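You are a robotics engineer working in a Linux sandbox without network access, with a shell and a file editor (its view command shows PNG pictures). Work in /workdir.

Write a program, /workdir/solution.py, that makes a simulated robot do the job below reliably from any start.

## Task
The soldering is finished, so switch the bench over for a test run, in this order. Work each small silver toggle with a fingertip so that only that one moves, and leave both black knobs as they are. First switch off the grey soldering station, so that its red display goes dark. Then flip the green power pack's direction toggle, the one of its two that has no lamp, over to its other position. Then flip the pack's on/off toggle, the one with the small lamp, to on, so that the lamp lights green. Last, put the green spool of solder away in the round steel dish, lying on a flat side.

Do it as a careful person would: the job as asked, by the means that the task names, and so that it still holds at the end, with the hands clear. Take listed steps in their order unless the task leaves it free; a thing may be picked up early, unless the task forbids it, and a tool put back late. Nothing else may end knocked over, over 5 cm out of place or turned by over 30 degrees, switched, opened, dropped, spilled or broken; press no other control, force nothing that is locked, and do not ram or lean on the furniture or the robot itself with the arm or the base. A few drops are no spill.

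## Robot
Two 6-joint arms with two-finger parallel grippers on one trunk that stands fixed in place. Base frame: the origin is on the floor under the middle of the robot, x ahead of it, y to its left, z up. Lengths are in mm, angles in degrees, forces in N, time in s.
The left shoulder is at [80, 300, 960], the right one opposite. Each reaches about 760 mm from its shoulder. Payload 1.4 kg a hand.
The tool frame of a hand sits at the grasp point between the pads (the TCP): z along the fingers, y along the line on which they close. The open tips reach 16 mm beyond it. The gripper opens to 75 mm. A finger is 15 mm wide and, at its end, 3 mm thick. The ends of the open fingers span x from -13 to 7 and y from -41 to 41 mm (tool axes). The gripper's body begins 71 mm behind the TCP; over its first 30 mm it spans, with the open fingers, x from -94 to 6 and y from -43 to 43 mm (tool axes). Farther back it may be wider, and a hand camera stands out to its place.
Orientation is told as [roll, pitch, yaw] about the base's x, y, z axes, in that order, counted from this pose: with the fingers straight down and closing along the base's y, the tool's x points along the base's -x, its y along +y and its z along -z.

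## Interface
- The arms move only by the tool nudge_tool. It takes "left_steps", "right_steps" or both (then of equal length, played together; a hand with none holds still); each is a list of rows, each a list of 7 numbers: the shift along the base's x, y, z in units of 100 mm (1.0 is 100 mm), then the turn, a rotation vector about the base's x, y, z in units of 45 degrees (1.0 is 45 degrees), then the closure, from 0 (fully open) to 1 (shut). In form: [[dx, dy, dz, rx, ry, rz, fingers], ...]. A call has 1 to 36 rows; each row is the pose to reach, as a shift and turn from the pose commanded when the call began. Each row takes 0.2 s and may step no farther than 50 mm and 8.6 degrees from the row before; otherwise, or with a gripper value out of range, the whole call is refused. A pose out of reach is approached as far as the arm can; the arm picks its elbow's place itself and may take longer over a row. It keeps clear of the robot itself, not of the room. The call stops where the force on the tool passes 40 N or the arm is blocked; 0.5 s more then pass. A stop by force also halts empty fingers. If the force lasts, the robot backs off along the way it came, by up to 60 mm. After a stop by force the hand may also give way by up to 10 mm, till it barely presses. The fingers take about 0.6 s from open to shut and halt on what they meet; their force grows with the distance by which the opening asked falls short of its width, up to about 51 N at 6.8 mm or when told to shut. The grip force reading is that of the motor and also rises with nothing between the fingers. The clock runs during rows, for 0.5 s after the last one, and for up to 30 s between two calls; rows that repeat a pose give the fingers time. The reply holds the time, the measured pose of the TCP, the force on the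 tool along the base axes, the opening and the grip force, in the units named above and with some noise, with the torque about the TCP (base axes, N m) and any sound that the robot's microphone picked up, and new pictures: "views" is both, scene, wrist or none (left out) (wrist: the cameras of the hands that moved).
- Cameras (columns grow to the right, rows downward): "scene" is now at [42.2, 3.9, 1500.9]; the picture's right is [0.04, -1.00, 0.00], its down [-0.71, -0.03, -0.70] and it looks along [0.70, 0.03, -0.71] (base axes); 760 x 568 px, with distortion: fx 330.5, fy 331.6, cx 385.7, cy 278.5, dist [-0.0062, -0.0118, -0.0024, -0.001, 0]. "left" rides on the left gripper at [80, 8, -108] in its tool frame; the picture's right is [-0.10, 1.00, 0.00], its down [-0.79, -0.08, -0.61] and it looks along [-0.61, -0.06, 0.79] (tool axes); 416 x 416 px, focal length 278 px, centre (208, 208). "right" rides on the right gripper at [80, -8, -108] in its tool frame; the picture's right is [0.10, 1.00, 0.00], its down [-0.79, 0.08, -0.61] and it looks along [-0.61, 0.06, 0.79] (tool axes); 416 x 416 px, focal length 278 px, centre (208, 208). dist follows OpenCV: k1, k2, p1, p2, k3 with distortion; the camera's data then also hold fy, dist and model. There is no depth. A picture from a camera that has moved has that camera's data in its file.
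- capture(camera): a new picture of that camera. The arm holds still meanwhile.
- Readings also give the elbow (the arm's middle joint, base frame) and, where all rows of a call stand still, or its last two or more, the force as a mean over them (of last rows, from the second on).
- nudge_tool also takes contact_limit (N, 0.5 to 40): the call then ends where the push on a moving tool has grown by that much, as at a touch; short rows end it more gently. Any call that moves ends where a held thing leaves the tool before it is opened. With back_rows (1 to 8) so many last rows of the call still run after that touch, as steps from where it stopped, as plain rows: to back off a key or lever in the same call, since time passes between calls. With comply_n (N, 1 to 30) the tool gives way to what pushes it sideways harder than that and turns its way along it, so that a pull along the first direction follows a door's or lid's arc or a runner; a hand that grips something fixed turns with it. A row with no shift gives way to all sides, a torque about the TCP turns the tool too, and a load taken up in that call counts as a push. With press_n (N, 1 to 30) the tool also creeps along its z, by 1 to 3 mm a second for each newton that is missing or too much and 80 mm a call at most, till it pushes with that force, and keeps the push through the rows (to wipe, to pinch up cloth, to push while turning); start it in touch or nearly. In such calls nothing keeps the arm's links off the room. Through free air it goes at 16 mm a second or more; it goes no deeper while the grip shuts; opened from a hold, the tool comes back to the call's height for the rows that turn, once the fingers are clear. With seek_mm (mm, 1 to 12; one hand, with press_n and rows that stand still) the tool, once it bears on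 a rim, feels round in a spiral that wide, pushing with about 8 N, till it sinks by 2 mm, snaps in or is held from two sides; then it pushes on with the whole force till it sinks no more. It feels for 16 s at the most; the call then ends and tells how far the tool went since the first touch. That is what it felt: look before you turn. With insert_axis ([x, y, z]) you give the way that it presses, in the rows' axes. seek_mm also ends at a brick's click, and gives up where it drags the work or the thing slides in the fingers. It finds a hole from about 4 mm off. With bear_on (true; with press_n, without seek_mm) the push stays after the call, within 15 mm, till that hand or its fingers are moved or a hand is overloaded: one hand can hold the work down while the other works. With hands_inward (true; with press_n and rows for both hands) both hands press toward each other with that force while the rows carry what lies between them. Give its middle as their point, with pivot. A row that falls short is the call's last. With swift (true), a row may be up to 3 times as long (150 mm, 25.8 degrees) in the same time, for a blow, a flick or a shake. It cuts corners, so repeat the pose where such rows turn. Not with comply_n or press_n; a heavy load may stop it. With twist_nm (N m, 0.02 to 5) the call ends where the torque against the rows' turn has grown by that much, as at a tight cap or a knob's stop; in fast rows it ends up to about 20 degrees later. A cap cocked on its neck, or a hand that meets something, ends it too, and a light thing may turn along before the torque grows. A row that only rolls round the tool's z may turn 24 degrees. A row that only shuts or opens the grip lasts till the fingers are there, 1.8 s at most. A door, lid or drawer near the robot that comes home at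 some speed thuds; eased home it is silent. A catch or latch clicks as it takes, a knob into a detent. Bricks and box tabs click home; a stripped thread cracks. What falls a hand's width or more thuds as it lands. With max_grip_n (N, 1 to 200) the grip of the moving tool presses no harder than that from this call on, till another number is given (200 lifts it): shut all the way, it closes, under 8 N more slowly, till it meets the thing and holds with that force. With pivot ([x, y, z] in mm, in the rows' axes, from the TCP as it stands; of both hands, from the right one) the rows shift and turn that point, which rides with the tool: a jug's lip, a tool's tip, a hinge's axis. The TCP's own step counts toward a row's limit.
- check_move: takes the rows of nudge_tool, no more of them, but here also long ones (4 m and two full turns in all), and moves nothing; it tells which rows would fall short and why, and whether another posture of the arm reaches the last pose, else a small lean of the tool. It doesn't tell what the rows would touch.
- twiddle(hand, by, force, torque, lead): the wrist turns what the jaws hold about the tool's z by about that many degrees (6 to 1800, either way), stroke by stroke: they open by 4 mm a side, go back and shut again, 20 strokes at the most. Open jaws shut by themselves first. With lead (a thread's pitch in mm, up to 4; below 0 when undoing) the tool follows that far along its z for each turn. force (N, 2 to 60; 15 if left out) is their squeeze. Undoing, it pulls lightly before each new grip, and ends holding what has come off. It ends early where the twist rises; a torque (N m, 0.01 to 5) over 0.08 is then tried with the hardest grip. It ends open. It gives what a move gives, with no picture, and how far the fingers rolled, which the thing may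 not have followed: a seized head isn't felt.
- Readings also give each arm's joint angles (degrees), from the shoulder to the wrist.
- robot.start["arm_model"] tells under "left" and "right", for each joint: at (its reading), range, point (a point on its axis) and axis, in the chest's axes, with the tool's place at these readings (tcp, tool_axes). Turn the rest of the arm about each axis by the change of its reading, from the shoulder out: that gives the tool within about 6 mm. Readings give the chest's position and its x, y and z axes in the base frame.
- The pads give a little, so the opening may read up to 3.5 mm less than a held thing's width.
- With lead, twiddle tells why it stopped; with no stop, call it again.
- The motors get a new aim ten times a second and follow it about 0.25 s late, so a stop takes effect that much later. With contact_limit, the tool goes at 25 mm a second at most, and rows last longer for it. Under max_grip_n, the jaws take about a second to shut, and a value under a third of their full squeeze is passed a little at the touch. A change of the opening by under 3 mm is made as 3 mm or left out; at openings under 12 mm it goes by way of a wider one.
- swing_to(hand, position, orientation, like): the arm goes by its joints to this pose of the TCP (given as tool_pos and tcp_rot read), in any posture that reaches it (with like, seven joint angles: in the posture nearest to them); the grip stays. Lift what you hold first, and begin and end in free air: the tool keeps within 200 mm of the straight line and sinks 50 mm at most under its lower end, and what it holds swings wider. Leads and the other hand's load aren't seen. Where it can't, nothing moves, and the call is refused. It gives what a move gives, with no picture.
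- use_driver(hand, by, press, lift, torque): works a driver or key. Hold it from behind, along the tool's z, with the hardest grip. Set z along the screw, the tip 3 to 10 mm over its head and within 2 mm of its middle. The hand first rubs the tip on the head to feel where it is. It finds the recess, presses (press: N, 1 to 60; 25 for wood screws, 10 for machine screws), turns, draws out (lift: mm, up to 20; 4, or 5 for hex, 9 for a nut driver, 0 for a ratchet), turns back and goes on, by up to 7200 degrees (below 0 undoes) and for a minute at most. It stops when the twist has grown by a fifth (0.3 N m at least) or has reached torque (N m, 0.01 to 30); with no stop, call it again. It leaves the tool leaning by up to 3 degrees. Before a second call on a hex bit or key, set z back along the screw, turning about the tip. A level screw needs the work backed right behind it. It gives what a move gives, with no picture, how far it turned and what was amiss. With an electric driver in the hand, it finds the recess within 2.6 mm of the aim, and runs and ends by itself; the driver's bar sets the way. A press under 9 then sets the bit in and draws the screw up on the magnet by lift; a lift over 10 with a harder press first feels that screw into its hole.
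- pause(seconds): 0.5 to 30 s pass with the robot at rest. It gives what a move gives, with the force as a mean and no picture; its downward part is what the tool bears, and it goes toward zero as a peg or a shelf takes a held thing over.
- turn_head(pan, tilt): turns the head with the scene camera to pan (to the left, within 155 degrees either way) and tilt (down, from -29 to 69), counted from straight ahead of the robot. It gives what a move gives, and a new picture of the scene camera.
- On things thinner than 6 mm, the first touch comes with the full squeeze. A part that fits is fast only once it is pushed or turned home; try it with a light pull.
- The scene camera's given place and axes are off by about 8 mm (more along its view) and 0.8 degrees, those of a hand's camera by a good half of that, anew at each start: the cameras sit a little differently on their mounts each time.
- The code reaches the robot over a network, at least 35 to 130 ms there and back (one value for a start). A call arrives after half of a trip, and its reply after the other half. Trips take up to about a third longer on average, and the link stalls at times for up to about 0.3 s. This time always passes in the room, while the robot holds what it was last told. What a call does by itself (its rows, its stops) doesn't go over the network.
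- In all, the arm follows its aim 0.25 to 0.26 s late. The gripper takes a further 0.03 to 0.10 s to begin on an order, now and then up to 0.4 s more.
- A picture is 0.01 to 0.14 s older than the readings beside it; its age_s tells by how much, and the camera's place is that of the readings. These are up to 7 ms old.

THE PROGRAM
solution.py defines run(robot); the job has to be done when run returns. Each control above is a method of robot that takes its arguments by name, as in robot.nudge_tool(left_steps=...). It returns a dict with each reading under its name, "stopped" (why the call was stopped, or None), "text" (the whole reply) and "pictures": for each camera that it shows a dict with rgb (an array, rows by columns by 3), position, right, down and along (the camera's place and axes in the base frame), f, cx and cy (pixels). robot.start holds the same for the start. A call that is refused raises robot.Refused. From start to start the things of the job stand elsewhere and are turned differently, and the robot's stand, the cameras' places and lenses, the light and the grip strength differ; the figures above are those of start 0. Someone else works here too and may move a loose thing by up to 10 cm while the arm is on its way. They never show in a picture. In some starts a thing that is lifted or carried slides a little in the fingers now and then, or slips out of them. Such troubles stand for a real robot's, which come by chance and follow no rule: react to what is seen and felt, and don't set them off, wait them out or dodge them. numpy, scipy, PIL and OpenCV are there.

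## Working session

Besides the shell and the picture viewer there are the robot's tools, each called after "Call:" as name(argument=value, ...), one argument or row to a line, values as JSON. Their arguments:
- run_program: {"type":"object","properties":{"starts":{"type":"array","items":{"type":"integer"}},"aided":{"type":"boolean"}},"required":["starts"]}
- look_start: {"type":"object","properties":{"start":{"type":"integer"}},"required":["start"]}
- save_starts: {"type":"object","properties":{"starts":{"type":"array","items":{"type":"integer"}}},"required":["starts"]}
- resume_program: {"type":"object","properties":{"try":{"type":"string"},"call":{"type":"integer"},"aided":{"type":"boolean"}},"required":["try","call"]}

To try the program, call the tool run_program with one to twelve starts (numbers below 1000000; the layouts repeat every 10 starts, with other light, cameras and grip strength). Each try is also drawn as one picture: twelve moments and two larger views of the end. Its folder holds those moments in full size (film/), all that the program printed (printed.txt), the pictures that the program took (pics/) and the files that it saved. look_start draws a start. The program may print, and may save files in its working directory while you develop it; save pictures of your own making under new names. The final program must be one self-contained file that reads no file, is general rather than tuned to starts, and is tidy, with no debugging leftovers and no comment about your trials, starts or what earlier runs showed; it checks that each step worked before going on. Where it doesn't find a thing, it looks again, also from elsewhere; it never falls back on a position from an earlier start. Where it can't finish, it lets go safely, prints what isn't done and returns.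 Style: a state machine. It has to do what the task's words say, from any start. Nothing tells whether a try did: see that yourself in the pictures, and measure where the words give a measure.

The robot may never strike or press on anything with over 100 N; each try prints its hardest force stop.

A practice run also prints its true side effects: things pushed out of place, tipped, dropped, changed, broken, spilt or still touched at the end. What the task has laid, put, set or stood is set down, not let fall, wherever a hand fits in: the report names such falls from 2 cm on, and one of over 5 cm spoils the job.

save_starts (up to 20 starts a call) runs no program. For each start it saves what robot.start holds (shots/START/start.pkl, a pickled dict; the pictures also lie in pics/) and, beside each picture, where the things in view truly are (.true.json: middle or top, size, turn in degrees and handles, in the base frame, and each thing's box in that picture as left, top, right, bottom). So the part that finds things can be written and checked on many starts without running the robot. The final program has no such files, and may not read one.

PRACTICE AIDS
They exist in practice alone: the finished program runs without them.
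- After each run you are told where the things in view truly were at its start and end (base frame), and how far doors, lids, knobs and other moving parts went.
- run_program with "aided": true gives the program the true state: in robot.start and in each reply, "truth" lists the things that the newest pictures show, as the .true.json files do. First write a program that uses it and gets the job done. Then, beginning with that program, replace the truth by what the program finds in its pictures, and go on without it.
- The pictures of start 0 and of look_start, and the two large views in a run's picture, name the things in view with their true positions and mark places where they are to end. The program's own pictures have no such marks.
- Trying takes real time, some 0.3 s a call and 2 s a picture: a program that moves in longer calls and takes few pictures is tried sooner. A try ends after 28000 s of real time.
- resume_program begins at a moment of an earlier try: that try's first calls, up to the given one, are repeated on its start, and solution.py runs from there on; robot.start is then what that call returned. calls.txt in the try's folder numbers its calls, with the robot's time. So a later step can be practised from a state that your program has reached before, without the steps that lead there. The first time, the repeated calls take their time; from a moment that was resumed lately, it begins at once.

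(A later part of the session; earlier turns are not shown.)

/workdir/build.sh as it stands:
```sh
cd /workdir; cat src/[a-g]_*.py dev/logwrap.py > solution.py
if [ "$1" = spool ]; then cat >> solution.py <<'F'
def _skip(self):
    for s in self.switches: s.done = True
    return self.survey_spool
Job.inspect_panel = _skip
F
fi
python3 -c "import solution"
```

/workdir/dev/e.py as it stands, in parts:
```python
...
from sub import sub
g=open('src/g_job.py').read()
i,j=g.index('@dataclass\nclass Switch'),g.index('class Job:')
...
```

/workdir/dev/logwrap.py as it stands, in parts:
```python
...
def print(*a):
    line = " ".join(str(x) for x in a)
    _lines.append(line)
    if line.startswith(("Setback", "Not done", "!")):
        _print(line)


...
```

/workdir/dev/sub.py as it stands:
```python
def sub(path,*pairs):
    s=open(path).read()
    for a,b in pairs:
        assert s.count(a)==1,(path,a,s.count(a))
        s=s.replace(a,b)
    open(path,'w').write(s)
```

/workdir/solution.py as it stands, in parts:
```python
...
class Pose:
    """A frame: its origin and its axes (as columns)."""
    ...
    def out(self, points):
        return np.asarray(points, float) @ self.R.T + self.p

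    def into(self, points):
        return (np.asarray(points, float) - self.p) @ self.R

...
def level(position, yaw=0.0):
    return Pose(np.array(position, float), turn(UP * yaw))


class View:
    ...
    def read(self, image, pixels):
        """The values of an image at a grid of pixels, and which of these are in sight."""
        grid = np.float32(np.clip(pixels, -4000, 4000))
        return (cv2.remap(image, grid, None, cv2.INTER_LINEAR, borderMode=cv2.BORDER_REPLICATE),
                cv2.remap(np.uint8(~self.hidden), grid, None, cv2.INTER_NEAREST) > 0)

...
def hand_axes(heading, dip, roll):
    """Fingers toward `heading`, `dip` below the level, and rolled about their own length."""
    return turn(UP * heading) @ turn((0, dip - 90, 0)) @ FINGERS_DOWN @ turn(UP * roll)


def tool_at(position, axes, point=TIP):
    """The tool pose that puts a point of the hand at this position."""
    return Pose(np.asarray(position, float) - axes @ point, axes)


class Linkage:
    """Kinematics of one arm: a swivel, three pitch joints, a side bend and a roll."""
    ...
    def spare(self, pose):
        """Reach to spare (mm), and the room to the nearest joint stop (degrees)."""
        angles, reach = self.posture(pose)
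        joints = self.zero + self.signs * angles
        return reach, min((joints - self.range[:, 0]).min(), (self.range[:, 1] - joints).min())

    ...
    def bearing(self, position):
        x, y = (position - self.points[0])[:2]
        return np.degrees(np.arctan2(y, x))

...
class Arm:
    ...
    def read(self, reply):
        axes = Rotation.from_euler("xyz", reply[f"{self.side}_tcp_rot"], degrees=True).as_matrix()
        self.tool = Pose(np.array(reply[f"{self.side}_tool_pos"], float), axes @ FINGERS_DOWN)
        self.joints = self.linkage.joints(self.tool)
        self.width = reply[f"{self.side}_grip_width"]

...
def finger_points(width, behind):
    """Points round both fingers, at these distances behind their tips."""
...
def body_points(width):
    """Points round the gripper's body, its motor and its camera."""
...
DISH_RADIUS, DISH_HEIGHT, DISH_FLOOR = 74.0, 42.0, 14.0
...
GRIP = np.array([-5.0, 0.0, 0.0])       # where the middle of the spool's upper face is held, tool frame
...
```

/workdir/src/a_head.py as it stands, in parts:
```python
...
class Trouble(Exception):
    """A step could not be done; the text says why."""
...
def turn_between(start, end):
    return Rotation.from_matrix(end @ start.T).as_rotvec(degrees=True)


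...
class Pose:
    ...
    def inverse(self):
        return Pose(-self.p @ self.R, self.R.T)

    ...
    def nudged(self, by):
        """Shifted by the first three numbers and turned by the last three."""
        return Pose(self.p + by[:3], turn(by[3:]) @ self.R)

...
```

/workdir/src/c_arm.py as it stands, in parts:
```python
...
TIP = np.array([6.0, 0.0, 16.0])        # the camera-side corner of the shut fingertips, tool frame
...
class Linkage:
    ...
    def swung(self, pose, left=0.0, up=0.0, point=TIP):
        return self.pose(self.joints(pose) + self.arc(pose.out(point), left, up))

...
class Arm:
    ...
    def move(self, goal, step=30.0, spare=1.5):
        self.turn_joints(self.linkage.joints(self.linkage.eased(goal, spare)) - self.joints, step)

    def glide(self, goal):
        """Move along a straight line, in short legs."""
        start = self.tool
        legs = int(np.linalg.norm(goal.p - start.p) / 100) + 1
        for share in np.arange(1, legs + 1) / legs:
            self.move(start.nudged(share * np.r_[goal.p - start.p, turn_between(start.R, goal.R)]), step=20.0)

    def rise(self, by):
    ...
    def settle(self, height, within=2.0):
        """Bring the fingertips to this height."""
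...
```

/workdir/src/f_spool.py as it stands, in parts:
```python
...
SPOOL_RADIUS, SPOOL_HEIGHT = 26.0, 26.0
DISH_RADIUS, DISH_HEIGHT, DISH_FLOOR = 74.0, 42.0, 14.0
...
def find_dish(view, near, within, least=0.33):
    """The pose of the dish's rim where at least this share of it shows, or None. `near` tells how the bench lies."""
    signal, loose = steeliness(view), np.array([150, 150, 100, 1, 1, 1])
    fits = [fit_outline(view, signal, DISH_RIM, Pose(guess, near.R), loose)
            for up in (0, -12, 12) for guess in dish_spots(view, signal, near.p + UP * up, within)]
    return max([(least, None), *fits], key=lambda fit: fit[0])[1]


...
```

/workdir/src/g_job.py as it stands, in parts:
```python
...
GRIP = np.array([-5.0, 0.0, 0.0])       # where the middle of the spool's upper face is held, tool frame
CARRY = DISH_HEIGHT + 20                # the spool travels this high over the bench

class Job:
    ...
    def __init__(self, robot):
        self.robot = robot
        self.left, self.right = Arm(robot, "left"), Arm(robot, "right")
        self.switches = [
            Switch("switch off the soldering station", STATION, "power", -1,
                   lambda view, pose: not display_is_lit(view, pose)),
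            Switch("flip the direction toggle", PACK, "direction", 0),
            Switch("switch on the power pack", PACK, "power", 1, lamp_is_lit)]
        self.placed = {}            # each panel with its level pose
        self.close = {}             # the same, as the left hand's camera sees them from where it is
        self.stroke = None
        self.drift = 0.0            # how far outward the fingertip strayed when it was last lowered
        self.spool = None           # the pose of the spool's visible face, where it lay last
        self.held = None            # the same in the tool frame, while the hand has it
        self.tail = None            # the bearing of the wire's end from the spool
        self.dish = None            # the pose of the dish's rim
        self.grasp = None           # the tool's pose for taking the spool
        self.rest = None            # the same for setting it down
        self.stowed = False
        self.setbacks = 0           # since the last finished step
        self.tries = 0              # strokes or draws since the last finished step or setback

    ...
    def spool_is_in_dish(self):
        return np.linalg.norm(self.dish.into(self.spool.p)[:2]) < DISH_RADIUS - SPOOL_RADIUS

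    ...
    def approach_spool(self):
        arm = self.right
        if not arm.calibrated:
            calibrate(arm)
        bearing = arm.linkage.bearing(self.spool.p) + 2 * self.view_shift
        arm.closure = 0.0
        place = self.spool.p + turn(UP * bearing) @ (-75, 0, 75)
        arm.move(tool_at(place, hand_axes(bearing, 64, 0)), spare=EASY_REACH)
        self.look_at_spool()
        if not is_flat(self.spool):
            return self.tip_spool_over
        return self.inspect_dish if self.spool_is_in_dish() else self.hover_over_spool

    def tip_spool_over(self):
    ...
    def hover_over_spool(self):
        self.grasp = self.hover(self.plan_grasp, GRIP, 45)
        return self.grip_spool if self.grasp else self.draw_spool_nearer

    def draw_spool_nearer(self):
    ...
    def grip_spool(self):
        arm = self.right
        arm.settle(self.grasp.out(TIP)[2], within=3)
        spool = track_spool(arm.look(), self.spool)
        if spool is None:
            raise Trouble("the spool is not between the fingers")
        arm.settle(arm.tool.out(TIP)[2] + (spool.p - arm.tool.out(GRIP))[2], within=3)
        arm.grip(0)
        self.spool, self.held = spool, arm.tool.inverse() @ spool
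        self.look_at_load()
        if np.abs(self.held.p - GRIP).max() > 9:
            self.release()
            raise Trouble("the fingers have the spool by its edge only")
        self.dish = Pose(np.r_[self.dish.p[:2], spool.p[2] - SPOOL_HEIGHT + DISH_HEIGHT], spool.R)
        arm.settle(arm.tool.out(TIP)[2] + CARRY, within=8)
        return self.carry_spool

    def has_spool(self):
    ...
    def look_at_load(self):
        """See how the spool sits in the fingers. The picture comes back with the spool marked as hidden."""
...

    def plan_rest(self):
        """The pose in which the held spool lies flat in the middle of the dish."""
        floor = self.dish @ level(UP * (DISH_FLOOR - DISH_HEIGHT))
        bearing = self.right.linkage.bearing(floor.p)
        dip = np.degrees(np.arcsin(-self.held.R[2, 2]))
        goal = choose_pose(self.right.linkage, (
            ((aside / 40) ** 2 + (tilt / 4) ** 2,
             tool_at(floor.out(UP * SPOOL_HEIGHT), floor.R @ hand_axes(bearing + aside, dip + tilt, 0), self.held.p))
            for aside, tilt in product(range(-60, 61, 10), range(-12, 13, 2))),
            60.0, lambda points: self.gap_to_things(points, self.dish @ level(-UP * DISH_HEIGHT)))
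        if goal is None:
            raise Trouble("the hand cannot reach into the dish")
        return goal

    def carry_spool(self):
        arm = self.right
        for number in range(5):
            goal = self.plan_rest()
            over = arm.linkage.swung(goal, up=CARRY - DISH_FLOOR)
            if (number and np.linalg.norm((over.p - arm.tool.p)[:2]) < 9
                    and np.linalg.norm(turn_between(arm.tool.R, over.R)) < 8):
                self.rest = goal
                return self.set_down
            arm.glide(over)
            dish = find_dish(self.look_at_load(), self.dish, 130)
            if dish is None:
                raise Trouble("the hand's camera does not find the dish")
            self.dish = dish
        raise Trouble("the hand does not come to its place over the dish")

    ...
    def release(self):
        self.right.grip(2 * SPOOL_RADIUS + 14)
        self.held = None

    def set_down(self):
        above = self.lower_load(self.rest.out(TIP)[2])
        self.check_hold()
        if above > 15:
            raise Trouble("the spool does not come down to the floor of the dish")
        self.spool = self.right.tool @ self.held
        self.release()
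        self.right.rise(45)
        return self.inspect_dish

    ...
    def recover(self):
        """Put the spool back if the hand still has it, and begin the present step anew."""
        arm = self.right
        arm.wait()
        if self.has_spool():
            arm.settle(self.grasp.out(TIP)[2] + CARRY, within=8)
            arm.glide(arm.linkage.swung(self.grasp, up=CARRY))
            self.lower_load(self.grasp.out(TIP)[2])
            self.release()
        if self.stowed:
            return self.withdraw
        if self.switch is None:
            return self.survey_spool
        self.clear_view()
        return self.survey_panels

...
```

View /workdir/dev/v1.png

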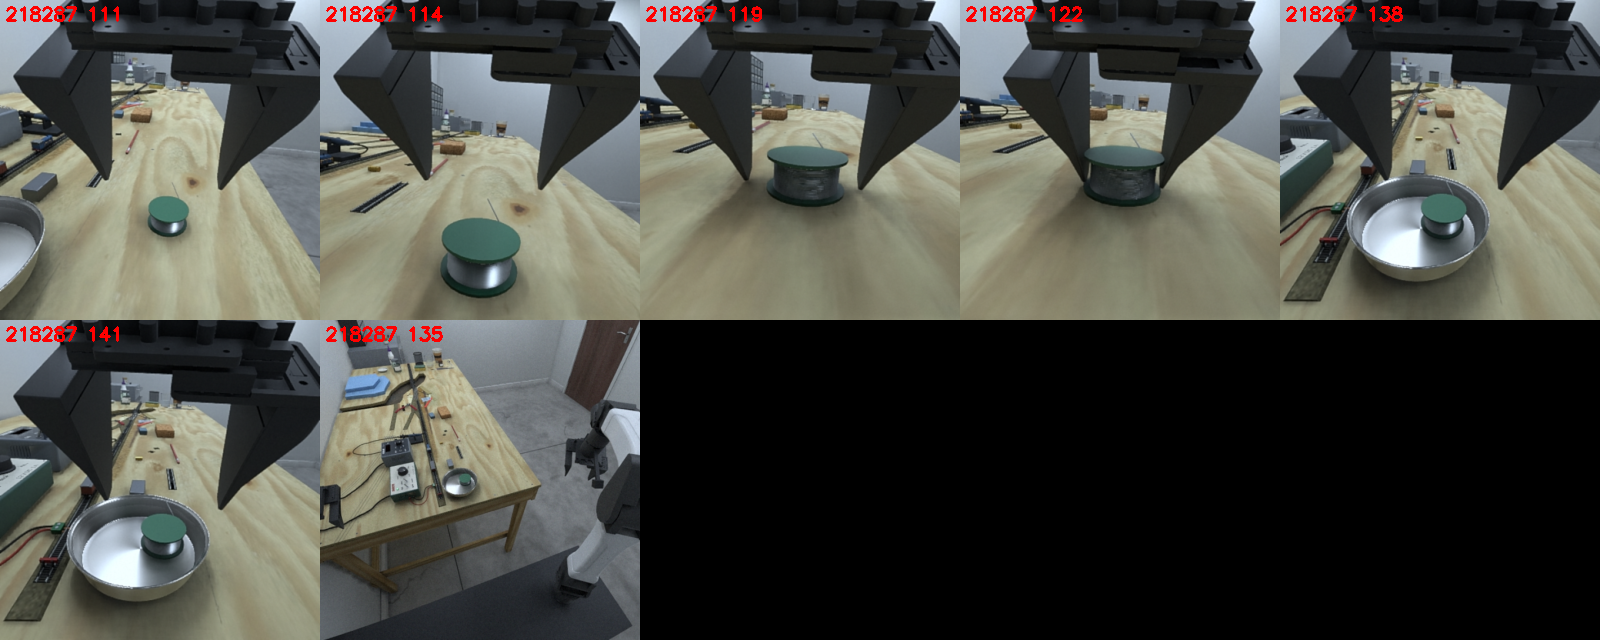

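View /workdir/dev/v2.png

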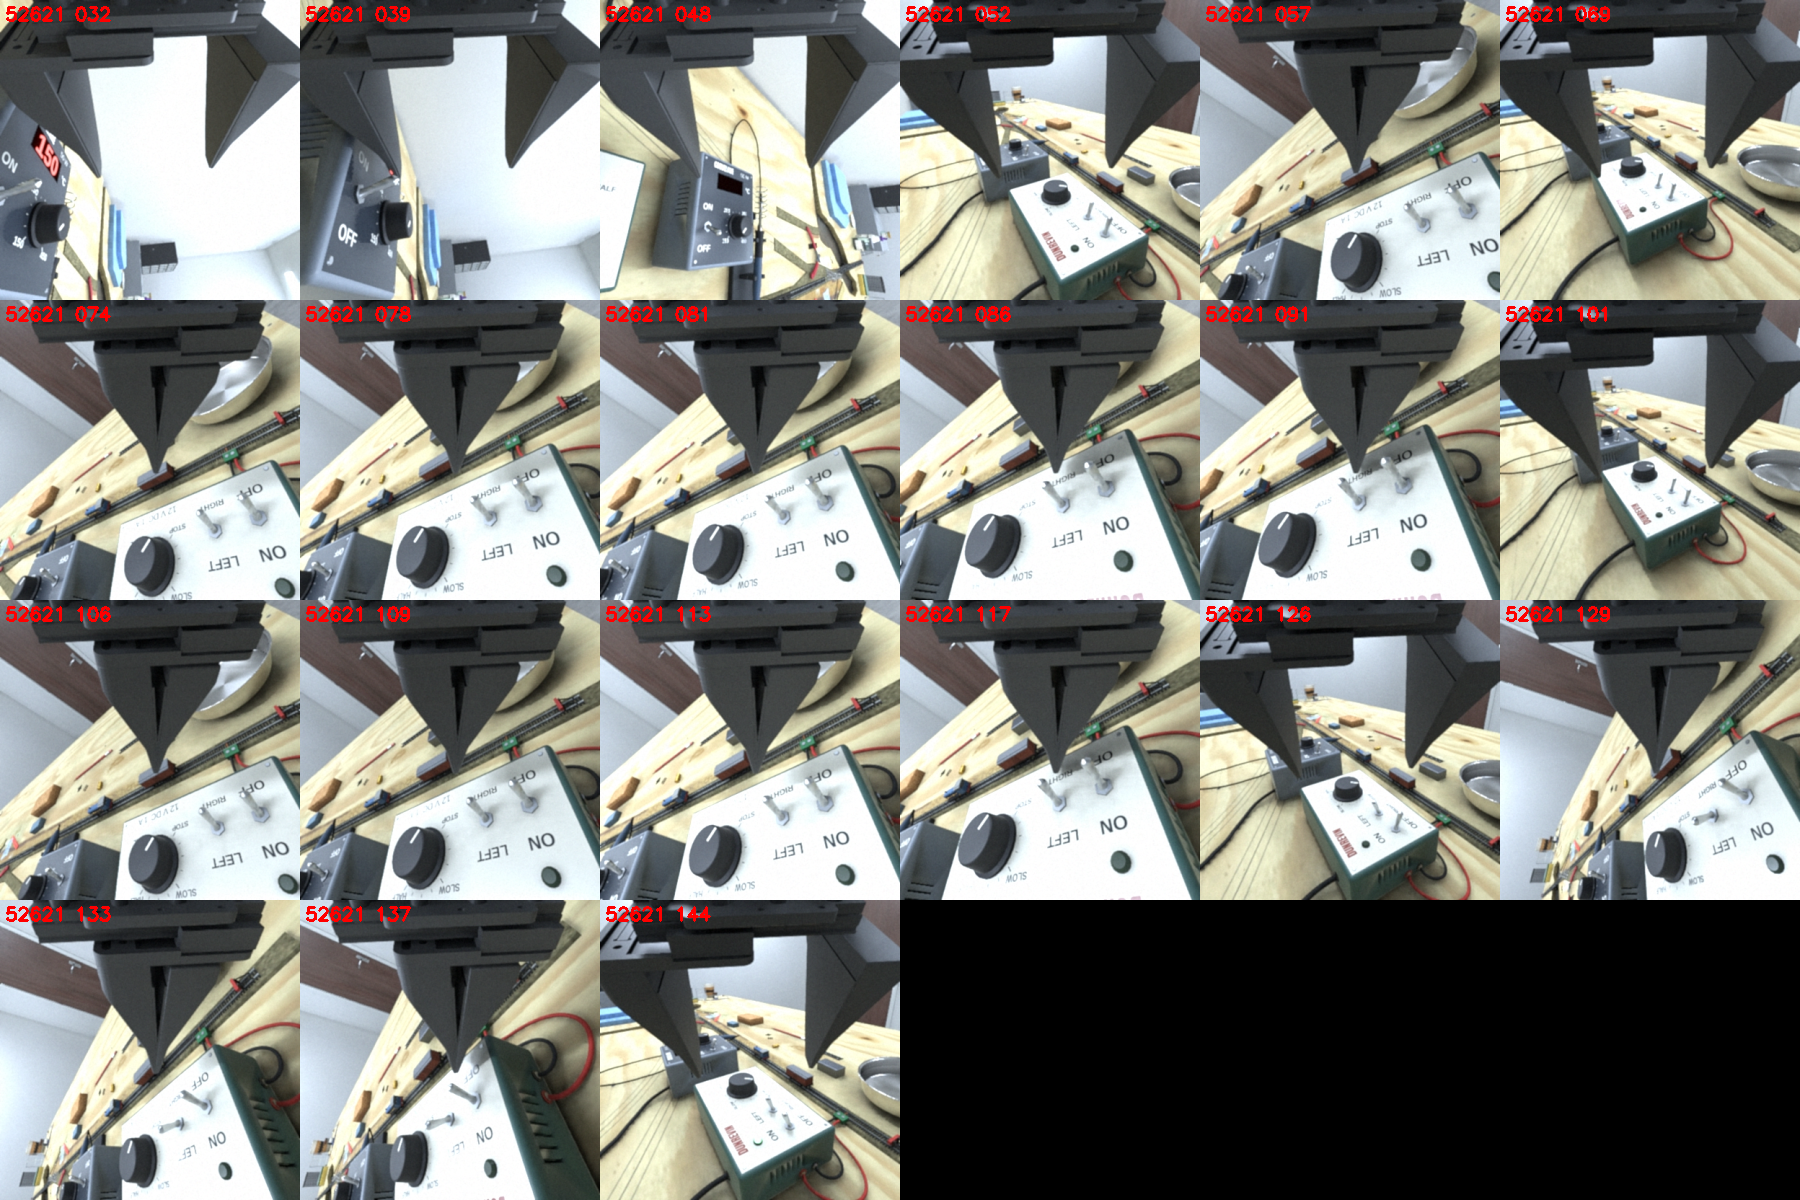

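```bash
cd /workdir && cat dev/logwrap.py; sed -n 1,60p dev/summ.py; ls runs | grep -E "^03[123]" | tr '\n' ' '; grep -n -A22 "grip_spool" runs/031_start40/debug.txt | cut -c1-220 | head -60
```

```text
import pickle as _pickle
np.set_printoptions(precision=1, suppress=True, linewidth=200)
LOG = []
_print, _lines, _run = print, [], run


class _Logged:
    def __init__(self, robot):
        self._robot, self.start, self.Refused = robot, robot.start, robot.Refused
        LOG.append(("start", {}, robot.start))

    def __getattr__(self, name):
        def call(**kw):
            reply = getattr(self._robot, name)(**kw)
            LOG.append((name, kw, reply))
            if reply.get("stopped"):
                print("! stopped", reply["stopped"][:90])
            return reply
        return call


def now():
    return [x[2] for x in LOG if 'time_s' in x[2]][-1]['time_s']


def note(*a):
    LOG.append(("note", {}, {"note": a}))


def print(*a):
    line = " ".join(str(x) for x in a)
    _lines.append(line)
    if line.startswith(("Setback", "Not done", "!")):
        _print(line)


def _npic():
    return sum(len(r.get("pictures", {})) for n, _, r in LOG[1:]) - 1


def _show(p):
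    return None if p is None else (p.p, turn_between(np.eye(3), p.R))


def _after(owner, name, tell):
    get, put = (owner.get, owner.__setitem__) if isinstance(owner, dict) else (lambda n: getattr(owner, n), lambda n, v: setattr(owner, n, v))
    inner = get(name)

    def outer(*a, **k):
        result = inner(*a, **k)
        try:
            tell(result, *a, **k)
        except Exception as e:
            print("  (log error)", name, repr(e))
        return result
    outer.__name__ = name
    put(name, outer)


def _state(name):
    inner = getattr(Job, name)

    def outer(self):
        global JOB
        JOB = self
        print("STATE", name, now())
        return inner(self)
    outer.__name__ = name
    setattr(Job, name, outer)


for _n in ("survey_panels inspect_panel hover_over_toggle lower_finger flip_toggle survey_spool approach_spool hover_over_spool "
           "draw_spool_nearer tip_spool_over grip_spool carry_spool set_down inspect_dish recover give_up withdraw").split():
    if hasattr(Job, _n):
        _state(_n)
_G = globals()
_after(_G, "spot_panel", lambda r, v, p, *a: print("  scene", p.name, _show(r)))
_after(_G, "find_panel", lambda r, v, p, g, t: (r and note("pose", p.name, r.p, r.R), print("  pic", _npic(), "pose", _show(r), r and track_panel(v, p, r, 2)[0] if _G.get("DEEP") else "")))
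_after(_G, "calibrate", lambda r, arm: (note("mount", arm.side, arm.mount.p, arm.mount.R), print("  mount", arm.mount.p)))
_after(_G, "plan_stroke", lambda r, lk, *a: print("  plan", r.width, r.posture, np.array(lk.spare(r.tool)), "progress", r.progress(JOB.left.tool)))
_after(Stroke, "will_catch", lambda r, s, t: print("  low", s.progress(t), r))
_after(_G, "lean_of", lambda r, *a: print("  lean", r))
_after(_G, "green_spots", lambda r, *a: print("  spots", r))
_after(_G, "find_spool", lambda r, *a: print("  pic", _npic(), "spool", _show(r)))
_after(_G, "find_tail", lambda r, *a: print("  tail", r))
_after(_G, "track_spool", lambda r, *a: print("  pic", _npic(), "track", r and JOB.right.tool.into(r.p) - GRIP, JOB.right.width))
_after(_G, "find_dish", lambda r, *a, **k: print("  pic", _npic(), "dish", _show(r)))
_after(_G, "choose_pose", lambda r, lk, *a: print("  choose", r and (r.p, np.array([np.degrees(np.arcsin(-r.R[2, 2])), *lk.spare(r), np.degrees(np.arctan2(r.R[1, 2], r.R[0, 2]))])), "at", JOB.right.tool.p))
_after(Arm, "push", lambda r, arm, **k: print("  push", k, arm.tool.out(TIP) if arm.side == "right" else JOB.stroke.progress(arm.tool), r[arm.side + "_wrist_force"], "click" * ("click" in r["text"])))
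_after(Arm, "grip", lambda r, arm, w, **k: print("  grip", w, arm.width))


def run(robot):
    try:
        _run(_Logged(robot))
    finally:
        open("debug.txt", "w").write("\n".join(_lines) + "\n")
        _pickle.dump(LOG, open("log.pkl", "wb"))
import glob,sys,re
for d in sorted(sum([glob.glob('runs/'+a) for a in sys.argv[1:]],[])):
    L=open(d+'/debug.txt').read().split('\n')
    st=[l.split()[1] for l in L if l.startswith('STATE')]
    n=lambda k: st.count(k)
    pushes=[];cur=0
    for l in L:
        if l.startswith('STATE flip'): cur=0; pushes.append('miss')
        elif 'push {\'left' in l:
            cur+=1
            if 'click' in l and pushes[-1]=='miss': pushes[-1]=cur
    print(d[5:],'hover',n('hover_over_toggle'),'lower',n('lower_finger'),'strokes',pushes,'| approach',n('approach_spool'),'draw',n('draw_spool_nearer'),'grip',n('grip_spool'),'set',n('set_down'),'tip',n('tip_spool_over'),'rec',n('recover'),'nones',sum(' None' in l and 'tail' not in l and 'choose' not in l for l in L))
031_start40 031_start41 031_start42 031_start43 031_start44 031_start45 031_start46 031_start47 031_start48 031_start49 031_start52 031_start56 032_start50 032_start51 032_start53 032_start54 032_start62 032_start72 032_start82 033_start42 033_start51 033_start52 033_start82 74:STATE grip_spool 179.0
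75-  pic 25 track [-1.1  4.   0.3] 75.0
76-  grip 0 49.4
77-  pic 26 track [ 1.2 -0.1 -2.3] 49.4
78-STATE carry_spool 195.3
79-  choose (array([ 538.3, -106.7,  892.9]), array([ 48.3, 121.2,  73.7,  21.5])) at [ 672.8 -267.4  942.7]
80-  pic 27 track [ 0.6  0.1 -1.5] 49.4
81-  pic 27 dish (array([556. , -92. , 906.1]), array([ 1.6, -3.7,  0.9]))
82-  choose (array([554.1, -93. , 900. ]), array([48.7, 98.5, 69.1, 23.6])) at [ 542.  -106.3  941.3]
83-  pic 28 track [ 2.5 -0.  -4. ] 49.4
84-  pic 28 dish (array([556.9, -91.1, 906.1]), array([ 2.4, -3.7,  0.9]))
85-  choose (array([557.7, -90.6, 899.5]), array([47.9, 97.9, 70.1, 24.6])) at [556.6 -92.8 949.6]
86-STATE set_down 207.8
87-  push {'up': -6} [559.5 -90.4 888.3] [2.5, 0.6, -0.4] 
88-  push {'up': -10} [558.3 -91.5 879.3] [-0.9, -1.0, 0.2] 
89-  push {'up': -10} [560.3 -90.2 877.9] [-7.3, -3.2, 2.0] 
90-  push {'up': 12} [559.3 -90.3 878.9] [1.6, 0.4, -0.4] 
91-  grip 66.0 66.3
92-STATE inspect_dish 219.4
93-  grip 75.0 75.0
94-  pic 29 spool (array([556.9, -91.3, 900.5]), array([ 2.6, -3.9, -0.7]))
95-  tail 137.49356208733275
96-  pic 29 dish (array([556.1, -91.2, 905.1]), array([ 2.7, -3.6, -0.7]))
```

```bash
cd /workdir && cat > dev/t_carry.py <<'E'
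import glob,sys,pickle,re,numpy as np
sys.path.insert(0,'.')
import solution as S
from scipy.spatial.transform import Rotation as Ro
np.set_printoptions(precision=0,suppress=True,linewidth=220)
def tool(r): return S.Pose(np.array(r['right_tool_pos'],float),Ro.from_euler('xyz',r['right_tcp_rot'],degrees=True).as_matrix()@S.FINGERS_DOWN)
for d in sorted(sum([glob.glob('runs/'+a) for a in sys.argv[1:]],[])):
    log=pickle.load(open(d+'/log.pkl','rb')); txt=open(d+'/debug.txt').read()
    st=[(l.split()[1],float(l.split()[2])) for l in txt.split('\n') if l.startswith('STATE')]
    i=max(k for k,s in enumerate(st) if s[0]=='set_down')
    g=max(k for k,s in enumerate(st[:i]) if s[0]=='grip_spool')
    tg,ts,te=st[g][1],st[i][1],st[i+1][1]
    rows=[(r['time_s'],tool(r).out(S.GRIP),r['right_grip_width']) for n,k,r in log if n=='nudge_tool' and tg<r['time_s']<=te]
    held=[(t,p) for t,p,w in rows if w<55]
    zg=held[0][1][2]; zr=min(p[2] for t,p in held if t>ts)
    dish=[float(m) for m in re.findall(r'dish \(array\(\[ *[-\d.]+ *, *[-\d.]+ *, *([-\d.]+) *\]',txt[txt.rfind('STATE carry_spool'):txt.rfind('STATE set_down')])]
    print(d[5:].ljust(13),'rest-grasp-14 %5.1f'%(zr-zg-14),'| rest - cam %s'%np.round(zr-(np.array(dish)-2),0),'| fall',np.array([p[2]-zr for t,p in held[1:] if t<=ts]),'| xy to go',np.array([np.linalg.norm((p-held[-1][1])[:2]) for t,p in held[1:] if t<=ts]))
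E
python3 dev/t_carry.py '028*' '029*' '03[123]*'
```

```text
028_start26   rest-grasp-14  -1.0 | rest - cam [-5. -5.] | fall [35. 50. 56. 47. 51.] | xy to go [203. 203. 104.  17.   4.]
028_start32   rest-grasp-14  -1.4 | rest - cam [-2. -2.] | fall [40. 45. 53. 49. 49.] | xy to go [203. 203. 105.   9.   3.]
029_start27   rest-grasp-14  -0.0 | rest - cam [-3.] | fall [32. 52. 49. 48.] | xy to go [180. 180.  90.   3.]
029_start28   rest-grasp-14   0.4 | rest - cam [-1.] | fall [38. 49. 50. 47. 47.] | xy to go [257. 257. 173.  86.   3.]
029_start29   rest-grasp-14  -0.4 | rest - cam [-5. -5.] | fall [38. 44. 50. 46. 51. 53.] | xy to go [206. 205. 136.  65.  17.   1.]
029_start30   rest-grasp-14  -0.3 | rest - cam [-7. -6.] | fall [35. 51. 47. 52. 48. 56.] | xy to go [211. 211. 144.  76.  17.   2.]
029_start31   rest-grasp-14   0.3 | rest - cam [-4. -5.] | fall [41. 43. 49. 54.] | xy to go [138.  71.   7.   5.]
029_start33   rest-grasp-14  -0.9 | rest - cam [-3.] | fall [42. 49. 48.] | xy to go [115.  56.   4.]
029_start34   rest-grasp-14   0.3 | rest - cam [-5. -5.] | fall [34. 45. 50. 50. 46. 53.] | xy to go [208. 208. 141.  73.   7.   5.]
029_start35   rest-grasp-14   0.6 | rest - cam [-8. -7.] | fall [39. 46. 49. 49. 46. 56.] | xy to go [226. 227. 152.  72.   8.   3.]
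029_start36   rest-grasp-14  -0.9 | rest - cam [-7. -7.] | fall [38. 50. 52. 50. 50. 52.] | xy to go [203. 203. 131.  57.  21.   0.]
029_start37   rest-grasp-14  -0.4 | rest - cam [-6.] | fall [38. 48. 48. 52. 49.] | xy to go [220. 220. 150.  73.   3.]
029_start38   rest-grasp-14   0.6 | rest - cam [-3. -3.] | fall [38. 44. 49. 47. 48. 51.] | xy to go [254. 254. 165.  77.  15.   3.]
029_start39   rest-grasp-14   0.2 | rest - cam [-3.] | fall [38. 50. 48. 50.] | xy to go [149. 148.  75.   4.]
031_start40   rest-grasp-14   0.5 | rest - cam [-7. -7.] | fall [28. 49. 50. 48. 48. 56.] | xy to go [210. 210. 142.  73.  18.   2.]
031_start41   rest-grasp-14   0.6 | rest - cam [-5.] | fall [40. 45. 48.] | xy to go [134.  66.   3.]
031_start42   rest-grasp-14   1.4 | rest - cam [3. 3.] | fall [32. 47. 48. 48. 50.] | xy to go [195. 196. 101.  17.   1.]
031_start43   rest-grasp-14  -0.3 | rest - cam [-0.] | fall [38. 48. 53. 46.] | xy to go [117. 118.  58.   3.]
031_start44   rest-grasp-14   1.6 | rest - cam [-3.] | fall [34. 45. 49. 46. 47.] | xy to go [215. 216. 144.  74.   4.]
031_start45   rest-grasp-14   4.2 | rest - cam [-6. -5.] | fall [32. 43. 45. 46. 44. 53.] | xy to go [229. 230. 157.  82.  18.   3.]
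031_start46   rest-grasp-14  -0.9 | rest - cam [-6. -6.] | fall [38. 45. 49. 49. 50. 50.] | xy to go [209. 209. 136.  58.  19.   3.]
031_start47   rest-grasp-14  -0.5 | rest - cam [-3. -3.] | fall [33. 51. 54. 48. 52. 52.] | xy to go [216. 217. 143.  68.  14.   6.]
031_start48   rest-grasp-14   1.0 | rest - cam [-6. -4.] | fall [38. 50. 49. 49. 48. 51.] | xy to go [253. 253. 158.  64.  35.   2.]
031_start49   rest-grasp-14  -0.9 | rest - cam [-6. -5.] | fall [39. 49. 52. 45. 53. 53.] | xy to go [209. 209. 144.  75.  14.   5.]
031_start52   rest-grasp-14  -1.3 | rest - cam [-4. -5.] | fall [37. 48. 53. 48. 52. 49.] | xy to go [208. 210. 141.  68.  11.   4.]
031_start56   rest-grasp-14  -1.3 | rest - cam [-5. -5.] | fall [44. 44. 49. 50. 55.] | xy to go [202. 132.  67.  12.   1.]
032_start50   rest-grasp-14  -0.9 | rest - cam [-6. -6.] | fall [31. 53. 50. 52. 51. 55.] | xy to go [207. 209. 138.  64.  16.   2.]
032_start51   rest-grasp-14   0.5 | rest - cam [-6.] | fall [38. 50. 49. 50.] | xy to go [132. 133.  67.   4.]
032_start53   rest-grasp-14   0.9 | rest - cam [ 0. -1.] | fall [40. 44. 44. 48. 48.] | xy to go [205. 136.  66.  17.   4.]
032_start54   rest-grasp-14   9.7 | rest - cam [7. 6.] | fall [28. 36. 41. 38. 39. 48.] | xy to go [208. 208. 137.  67.   9.   2.]
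032_start62   rest-grasp-14  -1.3 | rest - cam [-5. -5.] | fall [35. 50. 51. 51. 51. 51.] | xy to go [201. 201. 135.  65.   9.   5.]
032_start72   rest-grasp-14  -1.0 | rest - cam [-1. -2.] | fall [34. 52. 52. 50. 50. 47.] | xy to go [202. 203. 134.  62.  10.   4.]
032_start82   rest-grasp-14  -1.2 | rest - cam [-1. -2.] | fall [40. 45. 49. 49. 50. 50.] | xy to go [202. 202. 131.  58.  13.   3.]
033_start42   rest-grasp-14  -1.6 | rest - cam [-4. -4.] | fall [38. 54. 50. 51. 53.] | xy to go [198. 199. 103.   7.   5.]
033_start51   rest-grasp-14  -0.0 | rest - cam [-4. -6.] | fall [40. 47. 47. 52.] | xy to go [196. 110.  28.   1.]
033_start52   rest-grasp-14  -1.4 | rest - cam [-1. -2.] | fall [38. 49. 53. 50. 50. 51.] | xy to go [240. 240. 161.  77.  15.   3.]
033_start82   rest-grasp-14  -2.0 | rest - cam [-0. -2.] | fall [37. 49. 52. 51. 49. 48.] | xy to go [253. 253. 165.  76.  16.   4.]
```

```bash
cd /workdir && cat > /tmp/e1.py <<'E'
import sys; sys.path.insert(0,'dev')
from sub import sub
sub('src/c_arm.py',
('''        """Move along a straight line, in short legs."""
        start = self.tool
        legs = int(np.linalg.norm(goal.p - start.p) / 100) + 1
        for share in np.arange(1, legs + 1) / legs:
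            self.move(start.nudged(share * np.r_[goal.p - start.p, turn_between(start.R, goal.R)]), step=20.0)
''','''        """Go one short leg straight toward a pose, at its height; return whether that was the last leg."""
        way = np.r_[goal.p - self.tool.p, turn_between(self.tool.R, goal.R)]
        legs = int(np.linalg.norm(way[:2]) / 100) + 1
        self.move(self.tool.nudged(way / (legs, legs, 1, legs, legs, legs)), step=20.0)
        return legs == 1
'''))
sub('src/g_job.py',
('CARRY = DISH_HEIGHT + 20 ','CARRY = DISH_HEIGHT + 16 '),
('''        self.rest = None            # the same for setting it down
''','''        self.rest = None            # the same for setting it down
        self.laid = False           # whether the hand has set it down in the dish
'''),
('''        return self.inspect_dish if self.spool_is_in_dish() else self.hover_over_spool
''','''        return self.inspect_dish if self.laid and self.spool_is_in_dish() else self.hover_over_spool
'''),
('''        return self.grip_spool if self.grasp else self.draw_spool_nearer
''','''        if self.grasp:
            return self.grip_spool
        return self.inspect_dish if self.spool_is_in_dish() else self.draw_spool_nearer
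'''),
('''        self.spool, self.held = spool, arm.tool.inverse() @ spool
''','''        self.spool, self.held, self.laid = spool, arm.tool.inverse() @ spool, False
'''),
('''        self.dish = Pose(np.r_[self.dish.p[:2], spool.p[2] - SPOOL_HEIGHT + DISH_HEIGHT], spool.R)
        arm.settle(arm.tool.out(TIP)[2] + CARRY, within=8)
        return self.carry_spool
''','''        bench = spool.p[2] - SPOOL_HEIGHT - DISH_FLOOR * self.spool_is_in_dish()
        self.dish = Pose(np.r_[self.dish.p[:2], bench + DISH_HEIGHT], spool.R)
        self.lift_load()
        return self.carry_spool
'''),
('''    def plan_rest(self):
''','''    def lift_load(self):
        """Bring the held spool to the height at which it just clears the dish."""
        arm = self.right
        underside = arm.tool.out(self.held.p)[2] - SPOOL_HEIGHT
        arm.settle(arm.tool.out(TIP)[2] + self.dish.p[2] - DISH_HEIGHT + CARRY - underside, within=6)

    def plan_rest(self):
'''),
('''        arm = self.right
        for number in range(5):
            goal = self.plan_rest()
            over = arm.linkage.swung(goal, up=CARRY - DISH_FLOOR)
            if (number and np.linalg.norm((over.p - arm.tool.p)[:2]) < 9
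''','''        """Carry the spool low, leg by leg, and see after each how it sits in the fingers."""
        arm, arrived = self.right, False
        for _ in range(8):
            goal = self.plan_rest()
            over = arm.linkage.swung(goal, up=CARRY - DISH_FLOOR)
            if (arrived and np.linalg.norm((over.p - arm.tool.p)[:2]) < 9
'''),
('''            arm.glide(over)
            dish = find_dish(self.look_at_load(), self.dish, 130)
            if dish is None:
                raise Trouble("the hand's camera does not find the dish")
            self.dish = dish
''','''            arrived, view = arm.glide(over), self.look_at_load()
            if arrived:
                dish = find_dish(view, self.dish, 130)
                if dish is None:
                    raise Trouble("the hand's camera does not find the dish")
                self.dish = Pose(np.r_[dish.p[:2], self.dish.p[2]], dish.R)
'''),
('''        self.spool = self.right.tool @ self.held
        self.release()
''','''        self.spool, self.laid = self.right.tool @ self.held, True
        self.release()
'''),
('''            arm.settle(self.grasp.out(TIP)[2] + CARRY, within=8)
            arm.glide(arm.linkage.swung(self.grasp, up=CARRY))
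''','''            self.lift_load()
            over = arm.linkage.swung(self.grasp, up=arm.tool.p[2] - self.grasp.p[2])
            for _ in range(5):
                if arm.glide(over):
                    break
'''),
)
E
python3 /tmp/e1.py && sh build.sh && cat dev/resume.py dev/resume2.py | head -60
```

```text
def _skip(self):
    for s in self.switches: s.done = True
    return self.survey_spool
Job.inspect_panel = _skip
_run2 = run
def run(robot):
    robot.start = _pickle.load(open("/workdir/runs/%s/log.pkl" % FROM, "rb"))[0][2]
    _run2(robot)
_init = Job.__init__
def _init2(self, robot):
    _init(self, robot)
    self.left.wait(); self.right.wait()
Job.__init__ = _init2

_run2 = run
def run(robot):
    robot.start = _pickle.load(open("/workdir/runs/%s/log.pkl" % FROM, "rb"))[0][2]
    _run2(robot)
_init = Job.__init__
def _init2(self, robot):
    _init(self, robot)
    self.left.wait(); self.right.wait()
Job.__init__ = _init2
```

Call:
save_starts(
  starts=[218287,52621],
)

```text
shots/218287: start.pkl, pics/000_scene.true.json, pics/000_right.true.json, pics/000_left.true.json
shots/52621: start.pkl, pics/000_scene.true.json, pics/000_right.true.json, pics/000_left.true.json
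```

```bash
cd /workdir && sh build.sh && (echo 'FROM = "x"'; sed 's#_pickle.load(open("/workdir/runs/%s/log.pkl" % FROM, "rb"))\[0\]\[2\]#_pickle.load(open("/workdir/shots/218287/start.pkl", "rb"))#' dev/resume.py) >> solution.py && tail -15 solution.py
```

```text
FROM = "x"

def _skip(self):
    for s in self.switches: s.done = True
    return self.survey_spool
Job.inspect_panel = _skip
_run2 = run
def run(robot):
    robot.start = _pickle.load(open("/workdir/shots/218287/start.pkl", "rb"))
    _run2(robot)
_init = Job.__init__
def _init2(self, robot):
    _init(self, robot)
    self.left.wait(); self.right.wait()
Job.__init__ = _init2
```

Call:
resume_program(
  try="035_start218287",
  call=104,
  aided=false,
)

```text
start 218287: the program ran to its end; ended at 237 s after 22 calls; force stops 0; side effects: solder spool was dropped, not set down; spool of solder was let fall 5 cm into its place; picture: runs/037_start218287/film.png
truly, at the start (base frame, mm): power pack switch middle [580.0, 92.0, 914.0], turned to -0.0 degrees (shut 0.0, open 40.0); spool of solder middle [679.0, -290.0, 866.0], turned 31.0 degrees; parts dish top [556.0, -113.0, 864.0], turned -153.0 degrees; power pack cord middle [538.0, 348.0, 863.0]; steel parts dish middle [556.0, -113.0, 871.0], turned -153.0 degrees; red feeder wire middle [546.0, 53.0, 854.0]; soldering station cord middle [690.0, 353.0, 862.0]; black feeder wire middle [568.0, 46.0, 854.0]; power pack middle [640.0, 110.0, 876.0], turned 0.0 degrees; throttle knob middle [670.0, 108.0, 911.0], turned to 0.0 degrees (shut 0.0, open 270.0); steel gluing weight middle [700.0, -100.0, 860.0], turned 0.0 degrees; medium track section middle [780.0, -165.0, 851.0], turned 0.0 degrees; brown box van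 middle [700.0, -19.0, 869.0], turned 0.0 degrees
truly, at the end (base frame, mm): power pack switch middle [580.0, 100.0, 914.0], turned to 40.0 degrees (shut 0.0, open 40.0); spool of solder middle [574.0, -136.0, 880.0], turned 29.0 degrees; parts dish top [556.0, -113.0, 864.0], turned -153.0 degrees; power pack cord middle [538.0, 348.0, 863.0]; power pack plug middle [520.0, 498.0, 960.0], turned 0.0 degrees; steel parts dish middle [556.0, -113.0, 871.0], turned -153.0 degrees; red feeder wire middle [546.0, 53.0, 854.0]; soldering station cord middle [690.0, 353.0, 862.0]; power pack middle [640.0, 110.0, 876.0], turned 0.0 degrees; black feeder wire middle [568.0, 47.0, 854.0]; throttle knob middle [670.0, 108.0, 911.0], turned to 0.0 degrees (shut 0.0, open 270.0); steel gluing weight middle [700.0, -100.0, 860.0], turned 0.0 degrees; brown box van middle [700.0, -19.0, 869.0], turned 0.0 degrees; medium track section middle [780.0, -165.0, 851.0], turned 0.0 degrees
truly, parts that move: power pack switch turns from 0 (shut) to 40 (open) degrees: -0 at the start, -0 to 40 on the way, 40 at the end; throttle knob turns from 0 (shut) to 270 (open) degrees: 0 at the start, 0 to 0 on the way, 0 at the end; temperature knob turns from 0 (shut) to 270 (open) degrees: 0 at the start, 0 to 0 on the way, 0 at the end; soldering station switch turns from 0 (shut) to 40 (open) degrees: -0 at the start, -0 to -0 on the way, -0 at the end; direction switch turns from 0 (shut) to 40 (open) degrees: 40 at the start, 40 to 40 on the way, 40 at the end
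```

```bash
cd /workdir && cut -c1-200 runs/037_start218287/debug.txt
```

```text
STATE survey_panels 200.0
  scene power pack (array([616.8, 105.5, 929.8]), array([0., 0., 0.]))
  scene soldering station (array([805.1, 119.9, 947.8]), array([0., 0., 0.]))
STATE survey_spool 201.1
STATE withdraw 201.1
  pic 1 dish (array([ 544.7, -109.1,  903.1]), array([-0.2, -0.1, -0. ]))
  spots [array([ 563. , -137.4,  887.1]), array([557. , 134.9, 887.1]), array([2030.3, -131.8,  887.1])]
STATE approach_spool 216.2
  mount [  79.7   -5.3 -106.8]
  pic 4 spool (array([ 566.1, -137.8,  883.4]), array([-0.7, -0.7,  3.4]))
  tail -9.908810738165228
  pic 4 dish (array([ 555.7, -112.2,  888.9]), array([0.8, 0.2, 3.4]))
STATE hover_over_spool 228.5
  choose None at [ 491.8 -161.2  980.6]
STATE inspect_dish 228.5
  grip 75.0 74.9
  pic 5 spool (array([ 566.8, -137.6,  882.8]), array([-0.3, -0.8,  3.2]))
  tail -9.178279033451489
  pic 5 dish (array([ 555.7, -112.2,  888.9]), array([1. , 0.2, 3.2]))
STATE withdraw 231.3
```

```bash
cd /workdir && sh build.sh && cat > dev/t_indish.py <<'E'
import sys,pickle,numpy as np,time
sys.path.insert(0,'.')
import solution as S
from solution import *
from itertools import product
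start=pickle.load(open('shots/218287/start.pkl','rb'))
lk=Linkage(start,'right'); print(lk.range)
dishes=[(554,-100),(570,-175),(553,-203),(570,-75),(518,-57)]
def gap(points,dish,floor):
    x,y,z=dish.into(points).T
    to_wall=np.abs(np.hypot(x,y)-DISH_RADIUS+3-np.clip(z,-25,0)*0.4)-3
    return np.hypot(np.maximum(to_wall,0),np.maximum(z,0)).min()
for width,up in ((75,0),(66,0),(66,5)):
  cloud=np.vstack([finger_points(width,np.arange(0,71,10)),body_points(width)])
  print('width',width,'up',up)
  for d in dishes[:4]:
    dish=level((*d,892.))
    for off in (15,25,32):
        row=[]
        for a in range(-180,180,45):
            p=np.array([d[0]+off*np.cos(np.radians(a)),d[1]+off*np.sin(np.radians(a)),890.+up]); b=lk.bearing(p)
            best=(-9,0,0)
            for aside,dip in product(range(-120,121,10),range(52,91,4)):
                t=tool_at(p,hand_axes(b+aside,dip,0),GRIP); r,room=lk.spare(t)
                if r>6 and room>3: best=max(best,(gap(t.out(cloud),dish,0),aside,dip))
            row.append('%4.1f/%4d/%2d'%best)
        print(d,off,' '.join(row))
E
python3 dev/t_indish.py
```

```text
(no output)
```

```bash
cd /workdir && sed -i 's/^from itertools import product/from itertools import product\nfrom builtins import print/' dev/t_indish.py && python3 dev/t_indish.py
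```

```text
[[-148.  173.]
 [ -88.  118.]
 [   2.  175.]
 [ -88.   88.]
 [   2.  178.]
 [-118.  118.]]
width 75 up 0
(554, -100) 15 13.5/ -20/76 12.4/  20/72 10.4/  70/60 14.4/ -60/60 15.7/ -20/68 15.5/  20/68 14.2/  60/60 10.3/ -70/60
(554, -100) 25  8.6/ -20/76  8.3/  20/76  5.7/  70/60  8.0/ -60/60  9.4/ -20/64  9.1/  20/64  7.7/  60/60  5.9/ -60/68
(554, -100) 32  3.6/ -20/76  3.2/  20/76  3.5/  70/64  2.8/ -60/56  4.6/ -20/64  4.2/  20/64  2.4/  60/56  3.9/ -70/64
(570, -175) 15 13.3/ -10/76 13.6/  30/76  9.9/  70/64 15.2/ -60/64 15.3/ -10/68 15.9/  30/68 14.5/  70/56 13.0/ -60/72
(570, -175) 25  8.1/ -10/76  8.7/  30/76  5.8/  70/64  8.3/ -60/60  9.1/ -10/68 10.1/  30/68  8.1/  70/56  8.9/ -60/72
(570, -175) 32  3.1/ -10/76  3.7/  30/76  0.4/  70/64  3.0/ -60/60  3.8/ -10/64  4.7/  30/64  2.9/  70/52  4.2/ -60/76
(553, -203) 15 14.5/ -10/80 13.8/  30/80 13.9/  80/76 15.0/ -50/68 15.9/ -10/68 15.4/  30/68 15.4/  80/68 14.3/ -60/80
(553, -203) 25  9.0/ -10/76  8.1/  40/76  9.0/  80/76  9.0/ -50/72 10.0/ -10/72  9.4/  30/72  8.5/  80/64  9.1/ -60/76
(553, -203) 32  4.2/ -10/76  3.4/  40/76  3.9/  80/76  4.1/ -50/72  5.2/ -10/72  4.6/  30/72  3.3/  70/72  4.6/ -60/76
(570, -75) 15 11.4/ -20/68 11.9/  20/68  8.4/  60/56 12.0/ -50/56 14.9/ -20/60 15.5/  20/60 12.5/  50/56  7.3/ -60/52
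(570, -75) 25  7.7/ -20/72  8.6/  20/72  3.5/  60/56  4.5/ -50/56  8.6/ -20/60  9.4/  20/60  5.1/  50/56  3.5/ -60/56
(570, -75) 32  2.8/ -30/72  3.7/  20/72  0.0/  60/56  0.0/  50/52  3.3/ -20/56  4.2/  20/56  0.0/  50/52  0.0/  60/56
width 66 up 0
(554, -100) 15 16.6/ -20/76 15.6/  20/72 13.9/  70/60 18.2/ -60/60 19.2/ -20/64 19.0/  20/64 18.0/  60/60 13.7/ -70/60
(554, -100) 25 11.7/ -20/76 11.5/  20/76  8.2/  70/60 11.3/ -60/60 12.7/ -20/64 12.4/  20/64 11.1/  60/60  8.3/ -60/68
(554, -100) 32  6.8/ -20/76  6.4/  20/76  6.1/  70/64  5.8/ -60/56  7.6/ -20/64  7.2/  20/64  5.5/  60/56  6.2/ -70/64
(570, -175) 15 16.4/ -10/76 16.7/  30/76 13.9/ -70/64 19.0/ -60/64 18.8/ -10/64 19.5/  30/64 18.2/  70/56 16.2/ -60/72
(570, -175) 25 11.4/ -10/76 11.8/  30/76  7.3/  70/64 11.6/ -60/60 12.5/ -10/68 13.4/  30/68 11.3/  70/56 11.0/ -60/72
(570, -175) 32  6.3/ -10/76  6.9/  30/76  3.7/  70/64  6.0/ -60/60  6.8/ -10/64  7.7/  30/64  5.8/  70/52  7.3/ -60/76
(553, -203) 15 17.7/ -10/80 17.1/  30/80 17.0/  80/76 18.6/ -50/64 19.4/ -10/64 18.9/  30/64 19.0/  80/64 17.5/ -60/80
(553, -203) 25 12.0/ -10/76 11.4/  40/76 12.0/  80/76 12.3/ -50/68 13.2/ -10/68 12.7/  30/68 11.9/  80/64 12.0/ -60/76
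(553, -203) 32  7.3/ -10/76  6.6/  40/76  7.1/  80/76  7.2/ -50/72  8.2/ -10/72  7.6/  30/72  6.5/  70/72  7.7/ -60/76
(570, -75) 15 14.6/ -20/68 15.1/  20/68 11.9/  60/56 15.8/ -50/56 18.6/ -20/60 19.2/  20/60 16.3/  50/56 11.5/  60/52
(570, -75) 25 10.3/ -20/72 10.8/  20/72  5.3/  60/56  8.0/ -50/56 11.8/ -20/60 12.6/  20/60  8.6/  50/56  4.8/ -60/56
(570, -75) 32  6.0/ -30/72  6.9/  20/72  3.4/  60/56  1.9/ -50/52  6.2/ -20/56  7.1/  20/56  2.6/  50/52  2.5/ -60/56
width 66 up 5
(554, -100) 15 18.8/ -20/72 18.6/  20/72 15.8/  60/64 20.2/ -60/60 21.4/ -20/68 21.2/  20/68 20.0/  60/60 15.9/ -60/64
(554, -100) 25 13.1/ -20/76 12.8/  20/76 11.8/  70/60 13.0/ -60/56 14.7/ -20/64 14.4/  20/64 12.8/  60/56 11.8/ -70/60
(554, -100) 32  8.3/ -20/76  8.0/  20/76  8.2/  70/56  7.8/ -60/56  9.6/ -20/64  9.2/  20/64  7.5/  60/56  8.6/ -70/56
(570, -175) 15 19.1/ -10/76 19.5/  30/76 15.8/ -70/60 21.0/ -60/64 21.0/ -10/68 21.6/  30/68 20.2/  70/56 18.2/ -60/68
(570, -175) 25 13.0/ -10/80 13.2/  30/76 10.8/  70/64 13.6/ -60/60 14.3/ -10/68 15.0/  30/64 13.1/  70/52 13.4/ -60/72
(570, -175) 32  8.0/ -10/76  8.4/  30/76  5.3/  70/64  7.8/ -50/64  8.8/ -10/64  9.7/  30/64  7.8/  70/52  8.4/ -60/72
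(553, -203) 15 19.9/ -10/80 19.2/  30/80 19.9/  80/76 20.7/ -50/68 21.5/ -10/68 21.1/  30/68 21.1/  80/68 19.7/ -60/80
(553, -203) 25 13.8/ -10/80 13.0/  40/80 13.5/  80/76 14.1/ -50/72 15.1/ -10/72 14.5/  30/72 13.5/  80/60 13.9/ -60/80
(553, -203) 32  8.8/ -10/76  8.2/  40/76  8.6/  80/76  9.0/ -50/72  9.9/ -10/72  9.4/  30/72  8.3/  70/68  9.2/ -60/76
(570, -75) 15 17.5/ -20/68 17.9/  20/68 13.8/  50/60 17.8/ -50/56 20.6/ -20/60 21.2/  20/60 18.3/  50/56 13.5/ -40/64
(570, -75) 25 12.1/ -20/68 12.9/  20/68  9.4/  60/56  9.8/ -50/52 13.8/ -20/60 14.6/  20/60 10.4/  50/52  9.1/ -60/56
(570, -75) 32  7.5/ -30/72  8.2/  20/72  5.3/  60/56  3.9/ -50/52  8.2/ -20/56  9.1/  20/56  4.6/  50/52  4.4/ -60/56
```

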